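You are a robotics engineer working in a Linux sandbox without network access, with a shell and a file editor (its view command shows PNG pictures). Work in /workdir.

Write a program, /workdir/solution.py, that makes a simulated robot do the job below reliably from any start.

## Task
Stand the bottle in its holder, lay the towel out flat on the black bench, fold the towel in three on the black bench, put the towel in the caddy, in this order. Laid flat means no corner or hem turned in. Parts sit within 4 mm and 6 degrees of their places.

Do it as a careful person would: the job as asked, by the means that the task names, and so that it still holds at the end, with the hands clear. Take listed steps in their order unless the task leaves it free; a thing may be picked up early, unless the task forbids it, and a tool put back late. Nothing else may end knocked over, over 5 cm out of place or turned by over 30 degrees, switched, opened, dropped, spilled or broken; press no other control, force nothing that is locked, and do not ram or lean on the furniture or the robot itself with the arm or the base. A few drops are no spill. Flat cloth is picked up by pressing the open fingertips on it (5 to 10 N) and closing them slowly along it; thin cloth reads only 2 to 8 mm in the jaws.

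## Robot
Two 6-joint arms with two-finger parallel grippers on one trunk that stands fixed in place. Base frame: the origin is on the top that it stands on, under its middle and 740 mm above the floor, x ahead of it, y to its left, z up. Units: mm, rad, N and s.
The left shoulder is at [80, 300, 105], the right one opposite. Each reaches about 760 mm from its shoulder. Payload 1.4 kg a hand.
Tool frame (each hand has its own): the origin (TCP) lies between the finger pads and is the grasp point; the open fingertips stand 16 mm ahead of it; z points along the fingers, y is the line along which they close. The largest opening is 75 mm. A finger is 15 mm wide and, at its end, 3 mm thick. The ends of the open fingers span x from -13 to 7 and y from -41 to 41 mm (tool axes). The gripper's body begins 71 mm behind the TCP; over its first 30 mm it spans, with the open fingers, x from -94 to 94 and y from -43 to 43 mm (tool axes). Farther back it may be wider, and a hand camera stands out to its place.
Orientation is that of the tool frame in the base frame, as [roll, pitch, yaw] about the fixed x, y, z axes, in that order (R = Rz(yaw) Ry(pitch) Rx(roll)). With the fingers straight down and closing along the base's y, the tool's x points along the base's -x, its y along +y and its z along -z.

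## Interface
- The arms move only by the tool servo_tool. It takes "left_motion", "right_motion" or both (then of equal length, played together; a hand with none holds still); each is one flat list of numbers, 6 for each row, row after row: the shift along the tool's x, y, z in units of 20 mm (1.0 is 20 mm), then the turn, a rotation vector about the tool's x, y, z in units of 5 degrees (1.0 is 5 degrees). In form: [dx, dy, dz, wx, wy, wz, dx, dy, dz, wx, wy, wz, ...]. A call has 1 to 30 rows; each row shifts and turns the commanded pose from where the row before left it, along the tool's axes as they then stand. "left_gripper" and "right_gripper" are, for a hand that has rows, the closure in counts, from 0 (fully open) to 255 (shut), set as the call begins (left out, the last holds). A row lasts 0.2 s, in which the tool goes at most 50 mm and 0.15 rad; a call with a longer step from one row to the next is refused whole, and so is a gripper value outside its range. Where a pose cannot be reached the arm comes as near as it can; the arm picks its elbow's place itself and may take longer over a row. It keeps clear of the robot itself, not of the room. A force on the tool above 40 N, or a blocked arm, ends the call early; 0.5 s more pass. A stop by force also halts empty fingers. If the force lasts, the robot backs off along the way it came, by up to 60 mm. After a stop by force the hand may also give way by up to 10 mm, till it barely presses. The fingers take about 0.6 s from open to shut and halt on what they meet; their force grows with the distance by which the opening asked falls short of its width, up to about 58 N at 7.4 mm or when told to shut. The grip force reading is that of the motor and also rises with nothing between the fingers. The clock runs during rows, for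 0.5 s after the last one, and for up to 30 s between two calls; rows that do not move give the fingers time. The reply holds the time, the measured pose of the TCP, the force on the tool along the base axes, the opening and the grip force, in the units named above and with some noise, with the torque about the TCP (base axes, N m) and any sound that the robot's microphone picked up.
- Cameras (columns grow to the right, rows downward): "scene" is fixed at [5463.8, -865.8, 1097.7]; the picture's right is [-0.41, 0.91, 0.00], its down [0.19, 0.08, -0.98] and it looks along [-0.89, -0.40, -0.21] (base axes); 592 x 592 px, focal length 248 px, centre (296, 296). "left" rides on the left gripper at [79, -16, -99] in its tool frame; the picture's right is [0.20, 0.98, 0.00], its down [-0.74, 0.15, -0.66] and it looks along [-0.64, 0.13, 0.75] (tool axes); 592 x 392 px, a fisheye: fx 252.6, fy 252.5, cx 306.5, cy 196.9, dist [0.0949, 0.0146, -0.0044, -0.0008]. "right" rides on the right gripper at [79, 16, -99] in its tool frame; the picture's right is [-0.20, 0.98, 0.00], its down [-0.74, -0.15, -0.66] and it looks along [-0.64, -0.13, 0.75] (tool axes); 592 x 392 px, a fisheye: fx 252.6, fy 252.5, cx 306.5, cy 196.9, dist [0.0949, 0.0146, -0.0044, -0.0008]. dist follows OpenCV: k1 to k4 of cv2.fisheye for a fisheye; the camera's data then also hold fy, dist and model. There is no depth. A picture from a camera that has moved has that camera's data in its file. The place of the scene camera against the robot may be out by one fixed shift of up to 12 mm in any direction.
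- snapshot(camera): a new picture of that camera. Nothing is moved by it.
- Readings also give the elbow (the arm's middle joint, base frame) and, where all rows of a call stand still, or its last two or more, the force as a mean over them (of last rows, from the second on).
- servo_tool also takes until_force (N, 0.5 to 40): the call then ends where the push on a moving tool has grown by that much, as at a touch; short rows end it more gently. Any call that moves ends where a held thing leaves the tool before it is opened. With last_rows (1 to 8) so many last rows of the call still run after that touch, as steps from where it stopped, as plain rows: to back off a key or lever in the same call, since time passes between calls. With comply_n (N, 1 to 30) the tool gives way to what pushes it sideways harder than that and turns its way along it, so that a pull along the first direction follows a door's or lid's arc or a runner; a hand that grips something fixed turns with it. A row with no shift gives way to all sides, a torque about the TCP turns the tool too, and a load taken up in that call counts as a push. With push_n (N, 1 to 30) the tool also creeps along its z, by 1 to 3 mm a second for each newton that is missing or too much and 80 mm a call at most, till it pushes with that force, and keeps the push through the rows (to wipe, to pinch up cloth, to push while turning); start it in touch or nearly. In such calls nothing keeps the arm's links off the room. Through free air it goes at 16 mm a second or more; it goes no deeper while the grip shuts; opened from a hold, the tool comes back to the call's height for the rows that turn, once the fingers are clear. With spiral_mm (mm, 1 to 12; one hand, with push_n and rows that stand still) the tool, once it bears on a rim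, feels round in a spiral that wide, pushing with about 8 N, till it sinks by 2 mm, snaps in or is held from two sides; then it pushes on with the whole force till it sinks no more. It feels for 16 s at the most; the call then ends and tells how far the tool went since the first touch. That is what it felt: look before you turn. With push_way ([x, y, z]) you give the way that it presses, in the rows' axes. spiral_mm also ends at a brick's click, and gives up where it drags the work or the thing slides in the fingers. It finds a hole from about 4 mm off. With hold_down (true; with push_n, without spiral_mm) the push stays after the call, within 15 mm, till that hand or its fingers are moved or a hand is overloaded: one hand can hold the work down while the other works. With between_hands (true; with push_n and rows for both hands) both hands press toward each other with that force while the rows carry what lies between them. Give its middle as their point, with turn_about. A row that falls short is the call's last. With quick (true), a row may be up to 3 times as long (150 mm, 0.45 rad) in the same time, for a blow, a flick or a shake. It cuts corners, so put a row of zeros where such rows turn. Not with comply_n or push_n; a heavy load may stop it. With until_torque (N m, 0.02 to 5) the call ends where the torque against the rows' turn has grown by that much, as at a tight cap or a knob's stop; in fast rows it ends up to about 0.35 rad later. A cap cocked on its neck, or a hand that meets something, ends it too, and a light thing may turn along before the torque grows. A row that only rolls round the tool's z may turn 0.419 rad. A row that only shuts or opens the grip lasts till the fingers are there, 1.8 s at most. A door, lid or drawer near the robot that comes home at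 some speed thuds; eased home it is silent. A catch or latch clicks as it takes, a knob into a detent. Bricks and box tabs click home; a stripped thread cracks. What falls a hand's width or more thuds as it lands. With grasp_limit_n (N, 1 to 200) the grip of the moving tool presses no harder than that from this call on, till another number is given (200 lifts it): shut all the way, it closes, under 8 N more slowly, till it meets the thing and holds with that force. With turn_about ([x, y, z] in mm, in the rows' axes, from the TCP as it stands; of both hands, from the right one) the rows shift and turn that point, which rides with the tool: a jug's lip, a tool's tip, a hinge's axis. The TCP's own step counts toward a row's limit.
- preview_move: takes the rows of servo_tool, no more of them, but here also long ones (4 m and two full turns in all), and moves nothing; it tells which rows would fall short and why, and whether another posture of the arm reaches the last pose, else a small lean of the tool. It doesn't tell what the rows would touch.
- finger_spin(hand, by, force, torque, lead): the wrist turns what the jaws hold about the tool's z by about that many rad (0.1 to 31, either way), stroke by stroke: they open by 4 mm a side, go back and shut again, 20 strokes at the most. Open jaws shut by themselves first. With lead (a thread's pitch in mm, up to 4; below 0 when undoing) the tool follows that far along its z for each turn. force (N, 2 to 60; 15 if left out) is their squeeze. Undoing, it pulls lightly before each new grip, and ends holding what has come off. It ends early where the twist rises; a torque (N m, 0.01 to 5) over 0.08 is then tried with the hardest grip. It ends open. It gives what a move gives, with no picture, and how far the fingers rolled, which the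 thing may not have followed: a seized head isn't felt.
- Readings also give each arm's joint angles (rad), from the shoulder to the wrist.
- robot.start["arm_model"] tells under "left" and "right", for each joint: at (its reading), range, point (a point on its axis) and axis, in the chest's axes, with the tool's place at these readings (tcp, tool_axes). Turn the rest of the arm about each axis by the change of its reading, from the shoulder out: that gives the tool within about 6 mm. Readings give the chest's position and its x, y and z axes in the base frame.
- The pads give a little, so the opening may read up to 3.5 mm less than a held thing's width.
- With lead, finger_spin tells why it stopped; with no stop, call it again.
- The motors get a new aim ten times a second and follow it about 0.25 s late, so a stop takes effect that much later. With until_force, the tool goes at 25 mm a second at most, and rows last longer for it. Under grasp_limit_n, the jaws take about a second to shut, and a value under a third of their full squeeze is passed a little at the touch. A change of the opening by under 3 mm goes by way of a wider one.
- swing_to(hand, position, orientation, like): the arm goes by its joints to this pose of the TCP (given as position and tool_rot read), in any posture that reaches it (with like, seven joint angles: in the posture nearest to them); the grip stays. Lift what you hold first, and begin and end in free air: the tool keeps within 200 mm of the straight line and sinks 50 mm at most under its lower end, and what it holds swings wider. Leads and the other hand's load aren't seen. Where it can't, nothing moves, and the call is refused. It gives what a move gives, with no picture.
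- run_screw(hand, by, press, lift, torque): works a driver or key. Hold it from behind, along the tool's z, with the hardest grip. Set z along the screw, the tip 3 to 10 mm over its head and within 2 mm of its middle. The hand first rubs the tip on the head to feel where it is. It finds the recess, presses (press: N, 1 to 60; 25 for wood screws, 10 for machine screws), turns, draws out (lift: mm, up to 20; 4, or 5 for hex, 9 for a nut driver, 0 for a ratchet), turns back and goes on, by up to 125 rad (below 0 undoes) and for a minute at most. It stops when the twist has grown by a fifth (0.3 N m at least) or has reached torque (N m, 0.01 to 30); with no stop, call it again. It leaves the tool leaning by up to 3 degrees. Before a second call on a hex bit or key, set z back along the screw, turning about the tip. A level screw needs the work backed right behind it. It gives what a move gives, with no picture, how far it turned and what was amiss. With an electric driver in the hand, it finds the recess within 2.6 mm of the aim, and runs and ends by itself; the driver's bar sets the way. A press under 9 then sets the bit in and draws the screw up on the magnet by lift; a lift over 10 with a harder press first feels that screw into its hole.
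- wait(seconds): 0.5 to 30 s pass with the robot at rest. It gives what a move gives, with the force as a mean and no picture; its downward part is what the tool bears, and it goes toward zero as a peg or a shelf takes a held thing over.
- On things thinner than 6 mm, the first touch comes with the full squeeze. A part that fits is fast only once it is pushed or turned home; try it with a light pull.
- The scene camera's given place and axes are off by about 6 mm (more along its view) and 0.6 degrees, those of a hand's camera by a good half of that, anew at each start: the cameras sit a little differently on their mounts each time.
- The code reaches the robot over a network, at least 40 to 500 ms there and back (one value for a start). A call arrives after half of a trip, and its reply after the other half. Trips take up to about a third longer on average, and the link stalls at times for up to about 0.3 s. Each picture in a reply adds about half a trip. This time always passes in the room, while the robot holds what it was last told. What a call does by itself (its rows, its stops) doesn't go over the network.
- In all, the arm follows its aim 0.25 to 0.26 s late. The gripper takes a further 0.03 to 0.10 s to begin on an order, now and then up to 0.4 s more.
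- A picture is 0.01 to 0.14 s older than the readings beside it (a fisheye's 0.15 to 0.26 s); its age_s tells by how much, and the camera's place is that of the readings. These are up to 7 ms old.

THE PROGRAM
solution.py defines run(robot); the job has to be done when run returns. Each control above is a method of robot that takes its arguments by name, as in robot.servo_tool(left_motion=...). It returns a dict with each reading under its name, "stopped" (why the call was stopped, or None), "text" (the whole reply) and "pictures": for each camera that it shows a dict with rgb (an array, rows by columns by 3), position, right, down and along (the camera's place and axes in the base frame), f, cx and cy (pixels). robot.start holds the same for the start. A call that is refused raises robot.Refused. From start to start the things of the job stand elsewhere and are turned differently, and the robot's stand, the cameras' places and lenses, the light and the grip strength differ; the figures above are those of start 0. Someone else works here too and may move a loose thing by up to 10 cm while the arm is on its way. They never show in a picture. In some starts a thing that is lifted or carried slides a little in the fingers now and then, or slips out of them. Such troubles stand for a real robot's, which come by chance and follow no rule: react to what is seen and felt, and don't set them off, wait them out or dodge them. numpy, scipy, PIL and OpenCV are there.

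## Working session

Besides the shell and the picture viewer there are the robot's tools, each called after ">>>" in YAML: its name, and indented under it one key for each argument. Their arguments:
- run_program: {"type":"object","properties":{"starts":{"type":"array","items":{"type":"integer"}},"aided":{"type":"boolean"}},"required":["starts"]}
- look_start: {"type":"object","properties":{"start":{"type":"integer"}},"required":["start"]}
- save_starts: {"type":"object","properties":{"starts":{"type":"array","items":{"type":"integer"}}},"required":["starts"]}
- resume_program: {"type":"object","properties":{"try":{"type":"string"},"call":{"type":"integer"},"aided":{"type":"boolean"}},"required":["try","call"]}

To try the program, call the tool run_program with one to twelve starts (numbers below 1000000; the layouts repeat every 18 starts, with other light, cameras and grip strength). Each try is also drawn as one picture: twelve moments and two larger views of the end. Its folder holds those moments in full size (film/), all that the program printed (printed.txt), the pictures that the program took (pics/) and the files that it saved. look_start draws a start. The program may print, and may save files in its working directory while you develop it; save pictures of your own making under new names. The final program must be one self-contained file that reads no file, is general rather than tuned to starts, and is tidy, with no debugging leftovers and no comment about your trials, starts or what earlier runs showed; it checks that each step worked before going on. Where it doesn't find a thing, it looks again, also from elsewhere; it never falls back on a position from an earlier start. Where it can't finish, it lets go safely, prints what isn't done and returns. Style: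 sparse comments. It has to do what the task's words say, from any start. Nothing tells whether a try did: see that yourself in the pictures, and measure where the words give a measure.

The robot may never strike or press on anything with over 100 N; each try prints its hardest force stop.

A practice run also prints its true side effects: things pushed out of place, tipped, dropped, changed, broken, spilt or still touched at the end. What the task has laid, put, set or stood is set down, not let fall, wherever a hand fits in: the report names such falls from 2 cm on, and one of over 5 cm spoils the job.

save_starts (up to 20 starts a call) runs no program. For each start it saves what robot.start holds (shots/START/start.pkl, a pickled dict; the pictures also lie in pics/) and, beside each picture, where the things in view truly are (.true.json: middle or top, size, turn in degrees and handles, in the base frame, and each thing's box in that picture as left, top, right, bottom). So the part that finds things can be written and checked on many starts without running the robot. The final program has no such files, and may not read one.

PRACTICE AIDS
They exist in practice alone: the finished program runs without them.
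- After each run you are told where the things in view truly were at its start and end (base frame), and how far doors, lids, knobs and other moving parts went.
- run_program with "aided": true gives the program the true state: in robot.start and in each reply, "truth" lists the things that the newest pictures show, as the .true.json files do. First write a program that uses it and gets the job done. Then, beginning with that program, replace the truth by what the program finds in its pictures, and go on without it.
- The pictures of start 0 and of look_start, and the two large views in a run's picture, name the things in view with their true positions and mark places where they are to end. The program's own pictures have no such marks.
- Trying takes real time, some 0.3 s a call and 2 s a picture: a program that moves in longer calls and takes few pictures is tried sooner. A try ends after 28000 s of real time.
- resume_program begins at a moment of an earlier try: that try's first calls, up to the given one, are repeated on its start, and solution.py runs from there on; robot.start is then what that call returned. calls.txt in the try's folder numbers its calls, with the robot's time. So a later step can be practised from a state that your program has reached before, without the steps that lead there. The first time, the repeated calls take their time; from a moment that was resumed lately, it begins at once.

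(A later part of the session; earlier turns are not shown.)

```bash
cd /workdir/dev; cat p2_sight.py p2_towel.py
```

```text
# ---------------------------------------------------------------- finding the hard things

BOTTLE_RADIUS, CAP_HEIGHT = 21.0, 99.0
RIM, FLOOR, HOLDER_INNER, HOLDER_OUTER = 42.0, 4.0, 23.0, 27.0
CADDY_HALF, HOLDER_PLACE, DIVIDER, BAY = np.array([173.5, 108.5]), np.array([40.0, 80.0]), 48.0, -30.0


def channels(rgb):
    return np.moveaxis(np.asarray(rgb, np.float32), -1, 0)


def blueness(rgb):
    r, _, b = channels(rgb)
    return (b - r) / (b + 25)


def orangeness(rgb):
    r, g, b = channels(rgb)
    return np.minimum(r - b, 2.6 * np.minimum(g - b, r - g)) / (r + 20)


def redness(rgb):
    r, g, b = channels(rgb)
    return (r - np.maximum(g, b) - 0.5 * abs(g - b)) / (r + 15)


def red_in_fingers(view):
    tip, R = view.arm.pose(view.q)
    round_tip = tip + grid(-12, 13, -12, 13, 3.0, 6.0) @ R.T
    return np.mean(redness(view.sample(view.rgb, round_tip)) > 0.36) > 0.3


def blobs(mask, least):
    """The (column, row) pixels of each connected patch."""
    count, labels, stats, _ = cv2.connectedComponentsWithStats(mask.astype(np.uint8))
    return [np.argwhere(labels == k)[:, ::-1] for k in range(1, count) if stats[k, cv2.CC_STAT_AREA] >= least]


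def solid_angle(view, pixels):
    ray = view.local_ray(pixels)
    return norm(np.cross(view.local_ray(pixels + [1, 0]) - ray, view.local_ray(pixels + [0, 1]) - ray)).sum()


def on_bench(point):
    return -200 < point[0] < 700 and abs(point[1]) < 850


def best_fit(score, start, spread, rounds=12, count=300):
    """Random search that narrows down, from coarse to fine edges. Gives the values and their score."""
    rng = np.random.default_rng(0)
    mean, scatter = np.array(start, float), np.diag(np.square(spread) + 1e-9)
    for blunt in np.geomspace(3, 0.8, rounds):
        tries = mean + rng.standard_normal((count, len(mean))) @ np.linalg.cholesky(scatter).T
        top = tries[np.argsort(score(tries, blunt))[-count // 12:]]
        mean, scatter = top.mean(0), 0.7 * np.cov(top.T) + 0.3 * scatter
    return mean, score(mean[None], 1.5)[0]


class Bottle:
    """The bottle's foot and axis, fitted to its edges in one picture."""

    # Edge points as (height, radius, angle from the side facing the camera, the way into the blue).
    RINGS = np.array([(z, r, a * DEG, into)
                      for z, r, into in ((62.5, 21, 1), (69.3, 21, -1), (92, 11.3, 1), (0.7, 19, 0))
                      for a in range(-48, 49, 12)])
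    FLANKS = np.array([(z, r, side, into) for side in (-1, 1) for r, into, heights in
                       ((21, 0, range(6, 50, 5)), (11.3, 1, range(94, 105, 2))) for z in heights])

    def __init__(self, view, foot, axis, freedom):
        """freedom: rows of (shift of the foot, change of the axis) along which the guess may be out."""
        self.view, self.guess, self.freedom = view, np.r_[foot, axis], np.array(freedom, float)
        smooth = blur(view.rgb, 0.7)
        self.image = np.dstack([np.log(smooth + 8), np.clip(blueness(smooth), 0.1, 0.5) / 0.4])
        values, self.strength = best_fit(self.score, np.zeros(len(freedom)), np.ones(len(freedom)))
        pose = self.guess + values @ self.freedom
        self.foot, self.axis = pose[:3], unit(pose[3:])

    def stands(self):
        return self.axis[2] > 0.97

    def edges(self, poses, blunt):
        foot, axis = poses[:, None, :3], unit(poses[:, None, 3:])
        side = np.cross(axis, self.view.eye - foot)
        front, graze = np.cross(unit(side), axis), np.arccos(np.minimum(self.FLANKS[:, 1] / norm(side), 1))
        spec = np.vstack([self.RINGS, self.FLANKS])
        angle = np.hstack([np.tile(self.RINGS[:, 2], (len(poses), 1)), self.FLANKS[:, 2] * graze])[..., None]
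        out = front * np.cos(angle) + unit(side) * np.sin(angle)
        points = foot + axis * spec[:, :1] + out * spec[:, 1:2]
        ring = (np.arange(len(spec)) < len(self.RINGS))[:, None]
        inward = np.where(ring, axis * np.where(spec[:, 3:] < 0, -1, 1), -out) * blunt
        return points + inward, points - inward, spec[:, 3] != 0

    def score(self, values, blunt):
        inside, outside, blue = self.edges(self.guess + values @ self.freedom, blunt)
        step = self.view.sample(self.image, inside) - self.view.sample(self.image, outside)
        fits = np.where(blue, step[..., 3], 0.7 * np.tanh(norm(step[..., :3]) * 1.5))
        return fits.mean(1) - 0.002 * np.sum(values ** 2, 1)


def caps(view):
    """Rays to blue patches that could be the bottle's cap, with their distance judged by size."""
    mask = (blueness(blur(view.rgb, 0.7)) > 0.4) & view.lens
    found = []
    for pixels in blobs(grown(shrunk(mask, 1), 1), 25):
        spread = np.linalg.eigvalsh(np.cov(pixels.T))
        if spread[1] < 4 * spread[0] and len(pixels) > 0.85 * 4 * np.pi * np.sqrt(spread.prod()):
            found.append((unit(view.ray(pixels).mean(0)), np.sqrt(420 / solid_angle(view, pixels))))
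    return found


def cap_at(view, ray, distance, height):
    """The point of the ray that suits both the cap's size and its height, or None."""
    gains = np.array([ray[2] / 4, 8 / distance])
    aims = np.array([(height - view.eye[2]) / 4, 8])
    reach = gains @ aims / (gains @ gains)
    cap = view.eye + ray * reach
    return cap if on_bench(cap) and norm(gains * reach - aims) < 3 else None


def standing_bottle(view, floor=0.0, expected=None):
    places = [cap_at(view, ray, distance, floor + CAP_HEIGHT) for ray, distance in caps(view)] + [expected]
    found = [Bottle(view, at(p, floor), UP, np.eye(6)[:3] * [[5], [5], [1]]) for p in places if p is not None]
    least = 0.19 if expected is None else 0.33
    return max((b for b in found if b.strength > least), key=lambda b: b.strength, default=None)


def fallen_bottle(view, expected=None):
    """The bottle if it lies on the bench or leans on something."""
    guesses = [(expected.foot, expected.axis)] if expected else []
    white = blur(np.log(view.rgb.min(2) + 8), 1.5)
    for ray, distance in caps(view):
        for tilt in (90 * DEG, 58 * DEG):
            cap = cap_at(view, ray, distance, BOTTLE_RADIUS * np.sin(tilt) + CAP_HEIGHT * np.cos(tilt))
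            if cap is not None:
                axes = np.array([at(way(yaw * DEG) * np.sin(tilt), np.cos(tilt)) for yaw in range(0, 360, 6)])
                axis = axes[view.sample(white, cap - axes[:, None] * np.arange(45, 90, 5)[:, None]).mean(1).argmax()]
                guesses.append((cap - axis * CAP_HEIGHT, axis))
    found = []
    for foot, axis in guesses:
        side, still = unit(np.cross(UP, axis)), np.zeros(3)
        sight = view.eye - foot
        up = np.cross(axis, side) * (0.01 if axis[2] < 0.15 else 0.12)
        found.append(Bottle(view, foot, axis, [(6, 0, 0, 0, 0, 0), (0, 6, 0, 0, 0, 0), np.r_[unit(sight) * 2, still],
                                               np.r_[-side * 10, side * 0.1], np.r_[still, up]]))
    return max((b for b in found if b.strength > 0.3 and b.axis[2] < 0.8), key=lambda b: b.strength, default=None)


def bottle_in(view, expected=None):
    """The bottle on the bench in one picture, standing or fallen, or None."""
    upright = expected and expected.stands()
    standing = standing_bottle(view, 0, expected.foot if upright else None)
    fallen = fallen_bottle(view, None if upright else expected)
    return fallen if fallen and (not standing or fallen.strength > standing.strength + 0.08) else standing


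def consensus(sightings, within):
    """The weighted middle of the largest cluster of (place, weight), or None."""
    if not sightings:
        return None
    places, weights = (np.array(column) for column in zip(*sightings))
    close = norm(places[:, None] - places) < within
    best = close[np.argmax(close.sum(1) + weights / weights.sum())]
    return np.average(places[best], 0, weights[best])


def trust(view, point):
    sight = point - view.eye
    return (sight[2] / (sight @ sight)) ** 2


def holder_in(view):
    """The middle of the holder's rim in one picture, or None."""
    smooth = blur(view.rgb, 0.6)
    orange = np.clip((orangeness(smooth) - 0.15) / 0.45, 0, 1)
    angles = np.arange(0, 360, 8) * DEG
    out = np.stack([np.cos(angles), np.sin(angles), 0 * angles], -1)

    def score(centres, blunt):
        beyond = unit(centres[0, :2] - view.eye[:2]) @ out[:, :2].T
        ways = np.vstack([out[beyond > -0.3], -out[beyond < -0.2]])
        edge = centres[:, None] + np.vstack([out[beyond > -0.3] * HOLDER_OUTER, out[beyond < -0.2] * HOLDER_INNER])
        step = view.sample(orange, edge - ways * blunt) - view.sample(orange, edge + ways * blunt)
        return step.mean(1) - 0.002 * (centres[:, 2] - RIM) ** 2

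    found = [(None, 0.25)]
    for pixels in blobs(grown((orange > 0.7) & view.lens, 1), 40):
        points = view.ground(pixels, RIM)[:, :2]
        ahead = unit(points.mean(0) - view.eye[:2])
        across = np.array([-ahead[1], ahead[0]])
        middle = ahead * (np.max(points @ ahead) - HOLDER_OUTER) + across * np.mean(points @ across)
        if on_bench(middle) and 40 < np.ptp(points @ across) < 75:
            found.append(best_fit(score, at(middle, RIM), [5, 5, 1.5]))
    return max(found, key=lambda fit: fit[1])[0]


def find_bottle(views):
    """The standing bottle, at the place on which most views agree, or None."""
    bottles = [bottle for bottle in map(standing_bottle, views) if bottle]
    if not bottles:
        return None
    bottles[0].foot = at(consensus([(b.foot[:2], trust(b.view, b.foot)) for b in bottles], 20), 0)
    return bottles[0]


def find_holder(views):
    rims = [(holder_in(view), view) for view in views]
    return consensus([(rim[:2], trust(view, rim)) for rim, view in rims if rim is not None], 15)


def towel_points(views):
    plane = grid(-60, 640, -420, 421, 4.0, 8.0)
    seen = sum(view.sample(view.free, plane) for view in views)
    red = sum(view.sample(view.free & (redness(view.rgb) > 0.33), plane) for view in views)
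    return plane[red > 0.5 * seen + 0.1][:, :2]


class Caddy:
    """The caddy's pose, from the bright top edges of its walls."""

    def __init__(self, view, holder):
        plane = grid(holder[0] - 330, holder[0] + 330, holder[1] - 330, holder[1] + 330, 1.0, RIM - 2)
        level = np.log(view.sample(view.rgb.mean(2), plane) + 10)
        ridges = np.clip(blur(level, 1.5) - blur(level, 5), -0.1, 0.1) * shrunk(view.sample(view.free, plane) > 0.99, 5)
        t = np.linspace(-1, 1, 60)[:, None]
        walls = np.vstack([t * [CADDY_HALF[0], 0] + [0, y] for y in (-CADDY_HALF[1], DIVIDER, CADDY_HALF[1])]
                          + [t * [0, CADDY_HALF[1]] + [x, 0] for x in (-CADDY_HALF[0], CADDY_HALF[0])])

        def best(yaws, shifts):
            fits = []
            for yaw in yaws:
                R = turn(UP * yaw)[:2, :2]
                cells = (walls - HOLDER_PLACE) @ R.T + shifts[:, None] + 330
                scores = cv2.remap(ridges, cells[..., ::-1].astype(np.float32), None, cv2.INTER_LINEAR).mean(1)
                fits.append((scores.max(), yaw, holder + shifts[scores.argmax()] - R @ HOLDER_PLACE))
            return max(fits, key=lambda fit: fit[0])

        yaw = best(np.arange(0, 360, 1.5) * DEG, grid(-9, 10, -9, 10, 3)[..., :2].reshape(-1, 2))[1]
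        self.strength, yaw, centre = best(yaw + np.arange(-2, 2.1, 0.25) * DEG,
                                          grid(-10, 11, -10, 11, 1)[..., :2].reshape(-1, 2))
        self.view, self.holder, self.bay = view, holder, centre + BAY * way(yaw + np.pi / 2)
        self.axes = np.array([way(wrapped(yaw, np.pi) + k * np.pi / 2) for k in (0, 1)])  # along the bay, and across


def bench_front(views):
    """How far ahead the black bench reaches."""
    strip = grid(250, 760, -220, 220, 2.0)
    off, seen = np.zeros(len(strip)), np.zeros(len(strip))
    for view in views:
        colours = view.sample(view.rgb, strip)
        shown = (view.sample(view.free, strip) > 0.99) & (redness(colours) < 0.25)
        if shown[:60].sum() > 500:
            level = np.median(colours[:60][shown[:60]].mean(1))
            off += np.sum(shown & (colours.mean(2) > 1.45 * level), 1)
            seen += shown.sum(1)
    beyond = np.convolve(off > 0.6 * seen, np.ones(7), "same") >= 4
    return strip[np.argmax(beyond) if beyond.any() else -1, 0, 0]


# ---------------------------------------------------------------- seeing the towel

TOWEL = 297.0
PLANE = grid(-80, 680, -480, 480, 1.0, 1.5)
Gap = namedtuple("Gap", "depth edge inward")  # how far the cloth falls short of a point, where it ends, the way there


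def cells(points):
    return tuple(np.clip(np.round(points[..., :2] - PLANE[0, 0, :2]).astype(int), 0, np.array(PLANE.shape[:2]) - 1).T)


def meeting(outline, corner, sides, within=25):
    """Where the outline's two edges would meet that run along these sides from about this corner."""
    offsets, normals, shifts = outline - corner, [], []
    for side in sides:
        along, normal = offsets @ unit(side), left_of(unit(side))
        last = min(within + 65, norm(side) - 20)
        stretch = offsets[(along > within + 10) & (along < last) & (abs(offsets @ normal) < within)]
        normals.append(normal)
        shifts.append(np.median(stretch @ normal) if len(stretch) else 0)
    return corner + np.linalg.solve(normals, shifts)


class Towel:
    """The towel's outline on the bench, anticlockwise in steps of 1 mm; each part from its sharpest view."""

    def __init__(self, views):
        total, weights = 0, 0
        for view in views:
            smooth = blur(view.rgb, 0.6)
            red = redness(smooth) * view.lens
            shade = np.log(smooth[..., 0] + 5)
            shade -= np.median(shade[red > 0.36]) if np.any(red > 0.36) else 0
            margin = cv2.distanceTransform(np.pad(view.free, 1).astype(np.uint8), cv2.DIST_L2, 3)[1:-1, 1:-1]
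            layers = view.sample(np.dstack([red, shade, np.clip(margin / 12, 0, 1)]), PLANE)
            weight = (layers[..., 2] + 1e-4) * (400 * view.eye[2] / np.sum((PLANE - view.eye) ** 2, 2)) ** 6
            total, weights = total + layers * weight[..., None], weights + weight
        red, shade, trusted = np.moveaxis(total / weights[..., None], 2, 0)
        self.seen, self.mask = trusted > 0.05, red > 0.36
        contours = cv2.findContours(self.mask.astype(np.uint8), cv2.RETR_EXTERNAL, cv2.CHAIN_APPROX_NONE)[0]
        contour = max(contours, key=cv2.contourArea, default=None)
        self.area = 0 if contour is None else cv2.contourArea(contour) / TOWEL ** 2
        self.found = self.area > 0.03
        if self.found:
            self.mask = cv2.drawContours(np.zeros(self.mask.shape, np.uint8), [contour], 0, 1, -1) > 0
            self.centre = PLANE[self.mask][:, :2].mean(0)
            points = gaussian_filter1d(PLANE[contour[:, 0, 1], contour[:, 0, 0], :2], 2, 0, mode="wrap")
            run = np.r_[0, np.cumsum(norm(np.diff(points, axis=0)))]
            self.outline = np.stack([np.interp(np.arange(0, run[-1]), run, c) for c in points.T], 1)
            self.inside = shrunk(self.mask, 5)
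            self.creases = np.hypot(*np.gradient(blur(shade, 1.5))) * self.inside
            self.rough = blur(self.creases, 25) / (blur(self.inside, 25) + 1e-3)
            self.hidden = ~self.seen[cells(self.outline)]

    def whole(self):
        return self.found and self.area > 0.1 and not self.hidden.any()

    def corners(self):
        """Jutting points as (quality, index, outward direction), best first."""
        def arms(step):
            return [unit(np.roll(self.outline, k, 0) - self.outline) for k in (step, -step)]

        doubt = 0
        for step, ideal, leeway in ((10, 105, 25), (22, 95, 22), (40, 92, 35)):
            back, on = arms(step)
            angle = np.arctan2(on[:, 0] * back[:, 1] - on[:, 1] * back[:, 0], np.sum(on * back, 1)) % (2 * np.pi)
            doubt = doubt + ((angle / DEG - ideal) / leeway) ** 2
        outward = -unit(sum(arms(22)))
        rough = self.rough[cells(self.outline - outward * 18)]
        sharp = np.where(self.hidden, 0, 1 / (1 + doubt))
        peaks = np.flatnonzero((sharp == maximum_filter1d(sharp, 41, mode="wrap")) & (sharp > 0.06))
        quality = np.sqrt(sharp) / (1 + (rough / 0.008) ** 2)
        return sorted([(quality[i], i, outward[i]) for i in peaks], key=lambda corner: -corner[0])

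    def hems(self):
        """Pairs of corners that may be the ends of one hem, as (quality, corner, next corner), best first."""
        corners, pairs = self.corners(), []
        smoother = self.centre - np.average(PLANE[self.mask][:, :2], 0, self.creases[self.mask] + 1e-3)
        smoother /= max(norm(smoother), 12)
        for a in corners:
            for b in corners:
                length = (b[1] - a[1]) % len(self.outline)
                span = self.outline[b[1]] - self.outline[a[1]]
                if norm(span) > 80 and length < 1.25 * TOWEL and length < len(self.outline) / 2:
                    along = unit(span)
                    square = (0.5 - 0.5 * min(along @ a[2] + 0.4, 1)) * (0.5 + 0.5 * max(along @ b[2] - 0.4, -1))
                    facing_out = -left_of(along) @ smoother
                    pairs.append((np.sqrt(a[0] * b[0]) * min(1, square / 0.3) * np.exp(1.2 * facing_out), a, b))
        return sorted(pairs, key=lambda pair: -pair[0])

    def tip_near(self, place, outward, within=35):
        """The outline's farthest point this way round a place, or None if it is no corner."""
        near = np.flatnonzero(norm(self.outline - place) < within) if self.found else []
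        if len(near):
            reach = self.outline[near] @ outward
            top = near[reach > reach.max() - 1.5]
            tip = self.outline[top].mean(0)
            if norm(tip - place) < within - 6 and not self.hidden[top].all():
                return tip
        return None


class Sheet:
    """The rectangle of this depth, a little skewed if need be, that fits the towel's smooth edges."""

    def __init__(self, towel, depth=TOWEL):
        self.towel, self.half, points = towel, np.array([depth, TOWEL]) / 2, towel.outline[::3]

        def outside(poses):
            (x, y), yaw, skew = np.moveaxis(points - poses[:, None, :2], 2, 0), poses[:, 2:3], poses[:, 3:]
            return np.maximum(abs(x * np.cos(yaw) + y * np.sin(yaw)) - self.half[0],
                              abs(y * np.cos(yaw + skew) - x * np.sin(yaw + skew)) - self.half[1])

        def score(poses, blunt):
            out = outside(poses)
            fits = sound / (1 + (out / (2.5 * blunt)) ** 2) - np.maximum(0, out - 2) / 5
            return fits.mean(1) - 8 * poses[:, 3] ** 2

        steps = unit(np.roll(points, 5, 0) - points)
        sound = 1 / (1 + (towel.rough[cells(points + 15 * steps[:, ::-1] * [1, -1])] / 0.004) ** 2)
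        sound /= sound.mean()
        yaw = np.angle(np.sum((steps @ [1, 1j]) ** 4)) / 4
        smoother = unit(np.average(points, 0, sound) - points.mean(0))
        pose = max((best_fit(score, np.r_[towel.centre + shift * smoother, yaw, 0], [10, 10, 0.05, 0.03], count=150)
                    for shift in (-14, 8)), key=lambda fit: fit[1])[0]
        self.centre, self.yaw = pose[:2], pose[2]
        self.misfit = np.percentile(abs(outside(pose[None])), 95)
        self.axes = np.array([way(self.yaw + pose[3]), way(self.yaw + np.pi / 2)])
        self.corners = self.point(np.array([[-1, 1], [-1, -1], [1, -1], [1, 1]]) * self.half)  # from the near left

    def point(self, local):
        return self.centre + np.asarray(local) @ self.axes

    def local(self, point):
        return (point - self.centre) @ np.linalg.inv(self.axes)

    def side(self, k):
        """Points along the near, right, far or left side, with both of its corners."""
        return np.linspace(self.corners[k], self.corners[(k + 1) % 4], 5)

    def meeting(self, k):
        return meeting(self.towel.outline, self.corners[k], self.corners[[k - 1, (k + 1) % 4]] - self.corners[k])

    def gap(self, point):
        distance = norm(self.towel.outline - point)
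        edge = self.towel.outline[distance < distance.min() * 1.03 + 0.5].mean(0)
        return Gap(0 if self.towel.mask[cells(point)] else distance.min(), edge, unit(edge - point))

    def worst(self, k):
        return max(self.gap(point).depth for point in self.side(k))

    def faults(self):
        """Where a hem or a corner stands up or is turned in, worst first."""
        found = []
        for k in range(4):
            corner, *hem = map(self.gap, self.side(k)[:-1])
            corner = corner if corner.depth > 25 else self.gap(self.meeting(k))
            found += [gap for gap in hem if gap.depth > 9] + [corner] * bool(corner.depth > 7.3)
        return sorted(found, key=lambda gap: -gap.depth)

    def tip(self, k):
        """The towel's corner nearest to the rectangle's, and its outward direction."""
        outward = np.sign(self.local(self.corners[k])) @ self.axes / np.sqrt(2)
        reach = self.towel.outline @ outward
        return self.towel.outline[reach > reach.max() - 1.5].mean(0), outward
```

```bash
cd /workdir/dev; cat p3_bottle.py
```

```text
# ---------------------------------------------------------------- the work place

class Site:
    """What is known of the bench: its front edge, the holder, the towel, and which hand serves the caddy."""

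    def __init__(self, rig):
        self.views, self.towel, self.in_caddy = survey(rig), None, False
        self.front = bench_front(self.views)
        self.home = np.array([min(self.front - TOWEL / 2 - 6, 305), 0])
        self.holder = find_holder(self.views)
        if self.holder is None:
            self.find_holder(rig)
        self.main, self.helper = HANDS if self.holder[1] > 0 else HANDS[::-1]

    def find_holder(self, rig):
        for view in look_round(rig, (OVER_SIDE, OVER_MIDDLE)):
            holder = holder_in(view)
            if holder is not None:
                self.holder = holder[:2]
                return view
        raise Trouble("the holder is not to be seen")


def other(hand):
    return HANDS[1 - HANDS.index(hand)]


def look_from(rig, hand, posture):
    if rig.pose(other(hand))[0][1] * SIDE[hand] > -330 or min(rig.pose(h)[0][2] for h in HANDS) < 200:
        rig.swing({other(hand): ASIDE, hand: PARKED})
    rig.swing({hand: posture}, {hand: 0}, still=2)
    return rig.look(hand)


def look_round(rig, postures, hands=HANDS):
    """Views from these postures, then from others near them."""
    for shift in (0, -0.35, 0.35):
        for posture in postures:
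            for hand in hands:
                yield look_from(rig, hand, posture + [shift, 0, 0, 0, 0, 0])
    rig.swing({hand: ASIDE for hand in HANDS})


def raised(pose, height):
    return pose[0] + UP * height, pose[1]


def eased(arm, pose, toward=None):
    """The pose, leant as far as the wrist needs: toward a direction, or else away from the arm's base."""
    for lean in range(0, 80, 3):
        leant = pose[0], tipped(pose[1], pose[0][:2] - arm.base if toward is None else toward, lean * DEG)
        if arm.solve(leant, margin=0.08) is not None:
            return leant
    raise Trouble("a place is out of reach")


def circling(arm, a, b):
    """Poses from a to b that keep to an arc round the arm's base."""
    ra, rb = a[0][:2] - arm.base, b[0][:2] - arm.base
    sweep = heading(rb) - heading(ra)
    back = turn(-UP * sweep)
    level = at(arm.base, 0) + back @ (b[0] - at(arm.base, 0)), back @ b[1]
    poses = []
    for t in np.linspace(0, 1, int(abs(sweep) / 0.25) + 2)[1:]:
        (point, R), on = between(a, level, t), turn(UP * sweep * t)
        poses.append((at(arm.base, 0) + on @ (point - at(arm.base, 0)), on @ R))
    return poses


# ---------------------------------------------------------------- the bottle

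CARRY_HEIGHT = 74.0
LAST_RESORT = 1000
Grip = namedtuple("Grip", "hand yaw lean")


def bottle_grip(bottle, grip):
    R = facing(grip.yaw, grip.lean)
    return bottle.foot + (65 * UP if bottle.stands() else 55 * bottle.axis + 4 * UP) + R @ TIP, R


def standoff(pose, distance=90):
    return pose[0] + unit(1.3 * UP - pose[1][:, 2]) * distance, pose[1]


def can_stand(axis):
    """Whether a bottle held with its axis this way, in tool axes, can be stood on the bench."""
    return axis[0] < 0.2 and axis[2] < -0.53


def grips_on(rig, hand, bottle, room):
    """The (cost, grip, route) of each way in which this arm reaches the bottle, cheapest first."""
    arm, options = rig.arms[hand], []
    if bottle.stands():
        grips = [(abs(swerve) + cost, Grip(hand, heading(bottle.foot[:2] - arm.base) + swerve * DEG, lean * DEG))
                 for lean, cost in ((30, 0), (20, 30), (45, LAST_RESORT)) for swerve in range(-75, 76, 15)]
    else:
        grips = [(2 * abs(lean), Grip(hand, heading(bottle.axis) + yaw, lean * DEG))
                 for yaw in (0, np.pi) for lean in range(-45, 46, 10)]
    for cost, grip in grips:
        pose = point, R = bottle_grip(bottle, grip)
        route = [standoff(pose), standoff(pose, 45), raised(pose, CARRY_HEIGHT), pose]
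        joints = [arm.solve(p) for p in route]
        if all(q is not None for q in joints) and point[2] - 87 * R[2, 2] - 94 * abs(R[2, 0]) > 14:
            gap = min(map(arm.mast_gap, joints))
            if gap > room:
                cost += 3 * max(0, 50 - gap) + LAST_RESORT * (not can_stand(bottle.axis @ R))
                options.append((cost, grip, route))
    return sorted(options, key=lambda option: option[0])


def choose_grip(rig, site, bottle, failed):
    """The best grip that is in reach and unlike those that failed; by the caddy's hand if that has room."""
    def fresh(grip):
        return not any(grip.hand == old.hand and grip.lean == old.lean and abs(wrapped(grip.yaw - old.yaw)) < 8 * DEG
                       for old in failed)

    for last_resort in (False, True):
        for hand, room in ((site.main, 35), (site.helper, 5), (site.main, 5)):
            options = [(grip, route) for cost, grip, route in grips_on(rig, hand, bottle, room)
                       if (cost >= LAST_RESORT) == last_resort and fresh(grip)][:14]
            if options:
                rig.swing({hand: PARKED if rig.pose(hand)[0][2] > 200 else rig.aim(hand), other(hand): ASIDE})
            for slack in (16, 6):
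                for grip, route in options:
                    if rig.clear({hand: route}, slack):
                        return grip
    failed.clear()
    raise Trouble("the bottle is out of reach")


class Held:
    """The bottle in a hand; foot and axis are in the tool's axes, from the fingertips."""

    def __init__(self, rig, hand, foot, axis):
        self.rig, self.hand = rig, hand
        tip, R = rig.pose(hand)
        self.foot, self.axis = R.T @ (foot - tip), R.T @ axis

    def felt(self):
        return 34 < self.rig.width(self.hand) < 46

    def check(self):
        """Measure how the bottle sits in the fingers now."""
        if not self.felt():
            raise Trouble("the bottle is not in the fingers")
        view = self.rig.look(self.hand)
        tip, R = self.rig.pose(self.hand)
        axis, side = R @ self.axis, R[:, 1]
        ahead, still = np.cross(side, axis), np.zeros(3)
        for doubt in (1, 2.5):
            bottle = Bottle(view, tip + R @ self.foot, axis,
                            [np.r_[ahead * 4 * doubt, still], np.r_[axis * 5 * doubt, still], np.r_[side * 2, still],
                             np.r_[-ahead * 6.5, ahead * 0.1] * doubt, np.r_[-side * 1.3, side * 0.02]])
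            if bottle.strength > 0.42:
                self.foot, self.axis = R.T @ (bottle.foot - tip), R.T @ bottle.axis
                return view
        raise Trouble("the bottle is not seen in the fingers")

    def where(self):
        tip, R = self.rig.pose(self.hand)
        return tip + R @ self.foot

    def uprightness(self):
        return self.rig.pose(self.hand)[1][2] @ self.axis

    def pose(self, foot, yaw=None, lying=False):
        """The hand's pose that has the bottle upright, or lying, with its foot there."""
        R = self.rig.pose(self.hand)[1]
        axis = R @ self.axis
        aim = unit(at(axis, 0)) if lying else UP
        R = turn(np.cross(axis, aim) / np.sinc(np.arccos(min(1, axis @ aim)) / np.pi)) @ R
        if yaw is not None:
            R = turn(UP * wrapped(yaw + np.pi / 2 - heading(R[:, 1]))) @ R
        return foot - R @ self.foot, R

    def over(self, place):
        arm = self.rig.arms[self.hand]
        return eased(arm, self.pose(at(place, CARRY_HEIGHT), heading(place - arm.base)))

    def carry(self, place):
        rig, hand, arm = self.rig, self.hand, self.rig.arms[self.hand]
        rig.anchor([hand])
        lifted, over = eased(arm, self.pose(at(self.where(), CARRY_HEIGHT))), self.over(place)
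        rig.move({hand: [lifted]}, 20)
        rig.settle({hand: lifted}, 8)
        rig.move({hand: circling(arm, lifted, over)}, still=1)
        return self.check()

    def turn_up(self, place):
        self.hover(90)
        self.rig.swing({self.hand: self.rig.arms[self.hand].solve(self.over(place))}, pace=25, still=1)

    def lower(self, place, heights):
        for height in heights:
            self.rig.move({self.hand: [self.pose(at(place, height))]}, 10, still=1, exact=True)

    def hover(self, height):
        """Go straight up or down till the bottle's lowest point is at this height."""
        rig, pose, upright = self.rig, self.rig.pose(self.hand), self.uprightness()
        lowest = self.where()[2] + min(0, CAP_HEIGHT * upright) - BOTTLE_RADIUS * np.sqrt(max(0, 1 - upright ** 2))
        rig.move({self.hand: [eased(rig.arms[self.hand], raised(pose, height - lowest))]}, 15, still=1, exact=True)

    def release(self):
        rig, hand = self.rig, self.hand
        rig.grip({hand: 66})
        rig.move({hand: [standoff(rig.pose(hand), 35), eased(rig.arms[hand], standoff(rig.pose(hand)))]}, 20, still=1)
        rig.grip({hand: OPENING}, 2)
        return rig.look(hand)


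def take_bottle(rig, bottle, grip):
    """Close in on the bottle, looking at it on the way. Gives it as held, or None and what was seen in its stead."""
    hand, pose = grip.hand, bottle_grip(bottle, grip)
    rig.swing({hand: rig.arms[hand].solve(standoff(pose))}, {hand: OPENING}, still=2)
    for distance, allowed in ((45, 15), (20, 8)):
        before, bottle = bottle, bottle_in(rig.look(hand), bottle)
        if not bottle or norm((bottle.foot - before.foot)[:2]) > allowed or bottle.axis @ before.axis < 0.97:
            rig.move({hand: [standoff(pose)]})
            return None, bottle
        bottle.foot[2] *= not bottle.stands()
        pose = bottle_grip(bottle, grip)
        rig.move({hand: [standoff(pose, distance)]}, 20, still=1, exact=distance < 45)
    rig.move({hand: [pose]}, 10, still=1, exact=True)
    rig.settle({hand: pose}, 3)
    rig.grip({hand: 0}, 6, grasp_limit_n=35)
    held = Held(rig, hand, bottle.foot, bottle.axis)
    if bottle.stands() or not held.felt():
        held.check()
    return held, None


def free_spot(rig, site, held, hands):
    """A bare place on the bench for the held bottle, which these hands reach."""
    spots = grid(140, site.front - 70, -340, 341, 10.0).reshape(-1, 3)[:, :2]
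    reach = np.array([norm(spots - rig.arms[hand].base) for hand in hands])
    cloth = towel_points(site.views)
    gap = norm(spots[:, None] - cloth[::max(1, len(cloth) // 500)]).min(1) if len(cloth) else np.full(len(spots), 99.0)
    least = np.interp(-held.axis[2], [0.55, 0.8], [370, 250]) if can_stand(held.axis) else 280
    fine = (norm(spots - rig.arms[held.hand].base) > least) & (reach.min(0) > 250) & (reach.max(0) < 530)
    fine &= (norm(spots) > 230) & (gap > 45)
    if not fine.any():
        raise Trouble("there is no free place on the bench")
    cost = norm(spots - held.where()[:2]) + 0.5 * reach.max(0) + 8 * np.maximum(0, 90 - gap)
    return spots[fine][np.argmin(cost[fine])]


def lay_down(held, place):
    """Lay a fallen bottle across the arm's reach, from where it can be stood up."""
    rig, hand, arm = held.rig, held.hand, held.rig.arms[held.hand]
    radial = heading(place - arm.base)
    closing = rig.pose(hand)[1][:2, 1]
    for yaw in sorted(radial + np.array([-90, 90]) * DEG, key=lambda yaw: -left_of(way(yaw)) @ closing):
        R = held.pose(0, yaw, lying=True)[1]
        route = [eased(arm, (at(place, z), R)) for z in (100, 30)]
        if rig.clear({hand: route}):
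            rig.swing({hand: arm.solve(route[0])}, pace=25)
            rig.move({hand: route[1:]}, 20, still=1)
            return held.hover(-1)
    raise Trouble("the bottle cannot be laid down")


def set_down(rig, site, held, hands):
    """Put the bottle on the free bench, standing if the grip allows it. Gives it as it is then seen."""
    place = free_spot(rig, site, held, hands)
    if not can_stand(held.axis):
        held.hover(55)
        lay_down(held, place)
        return bottle_in(held.release())
    if held.uprightness() < 0.9:
        held.turn_up(place)
    else:
        held.carry(place)
    held.lower(place, (25, 8, -1))
    for _ in range(2):
        if held.where()[2] > 2:
            held.lower(place, [-2])
    return standing_bottle(held.release(), 0, place)


def insert(rig, site, held):
    for _ in range(4):
        holder = holder_in(held.carry(site.holder))
        if holder is None:
            raise Trouble("the holder is not where it was")
        moved, site.holder = norm(holder[:2] - site.holder), holder[:2]
        if moved > 15:
            continue
        rim = holder[2]
        held.lower(holder, (rim + 16, rim + 6))
        rig.settle({held.hand: held.pose(at(holder, rim + 4))}, 2)
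        held.lower(holder, (rim - 14, rim - RIM + FLOOR - 2))
        if held.where()[2] < rim - 20:
            held.lower(holder, [rim - RIM + FLOOR - 2])
            held.check()
        if held.where()[2] < rim - RIM + FLOOR + 5:
            return standing_bottle(held.release(), FLOOR, holder)
    raise Trouble("the bottle does not go into the holder")


def locate_bottle(rig, site):
    site.views = []
    for view in look_round(rig, (OVER_MIDDLE, OVER_SIDE), (site.main, site.helper)):
        site.views.append(view)
        holder, bottle = holder_in(view), bottle_in(view)
        if holder is not None:
            site.holder = holder[:2]
        if bottle:
            return bottle
    raise Trouble("the bottle is not to be seen")


def stand_bottle(rig, site):
    bottle, failed = find_bottle(site.views), []
    for _ in range(12):
        grip = held = None
        try:
            bottle = bottle or locate_bottle(rig, site)
            note("seen", bottle.foot, bottle.axis * 100, round(bottle.strength, 2), site.holder, thing(rig, 'bottle') and (thing(rig, 'bottle')['centre'], thing(rig, 'bottle').get('tilt')))
            if bottle.stands() and norm(bottle.foot[:2] - site.holder) < 8:
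                return
            stood, grip = bottle.stands(), choose_grip(rig, site, bottle, failed)
            note("grip", grip.hand, round(grip.yaw / DEG), round(grip.lean / DEG))
            held, bottle = take_bottle(rig, bottle, grip)
            if held and stood and grip.hand == site.main and grip.lean < 40 * DEG:
                bottle = insert(rig, site, held)
            elif held:
                bottle = set_down(rig, site, held, HANDS if stood else [grip.hand])
        except Trouble as trouble:
            print("standing the bottle:", trouble)
            bottle = None
            if grip and not held:
                failed.append(grip)
            let_go(rig, site, held)
    raise Trouble("the bottle is not in its holder")


def let_go(rig, site, held=None):
    """Put down what the hands hold and lift them clear."""
    for last in (False, True):
        try:
            if held and held.felt() and last:
                held.hover(0)
            elif held and held.felt():
                set_down(rig, site, held, [held.hand])
            elif rig.laden:
                lower_towel(rig, site)
        except Trouble as trouble:
            print("letting go:", trouble)
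    rig.grip({hand: 60 for hand in HANDS})
    rig.laden.clear()
    for hand in sorted(HANDS, key=lambda hand: -SIDE[hand] * rig.pose(hand)[0][1]) * 2:
        withdraw(rig, hand)


def withdraw(rig, hand):
    """Lift the hand clear: back along its fingers or, where the robot's body is in the way, outward first."""
    arm = rig.arms[hand]
    for outward in (0, 40, 40):
        point, R = rig.pose(hand)
        if point[2] < 120:
            point = point + (at(unit(point[:2] - arm.base) * outward, 8) if outward else -40 * R[:, 2])
            with suppress(Trouble):
                rig.move({hand: [eased(arm, (at(point, z), R)) for z in (point[2], 140)]}, 20)
    try:
        rig.swing({hand: ASIDE})
    except Trouble:
        rig.jump(hand, ASIDE)
```

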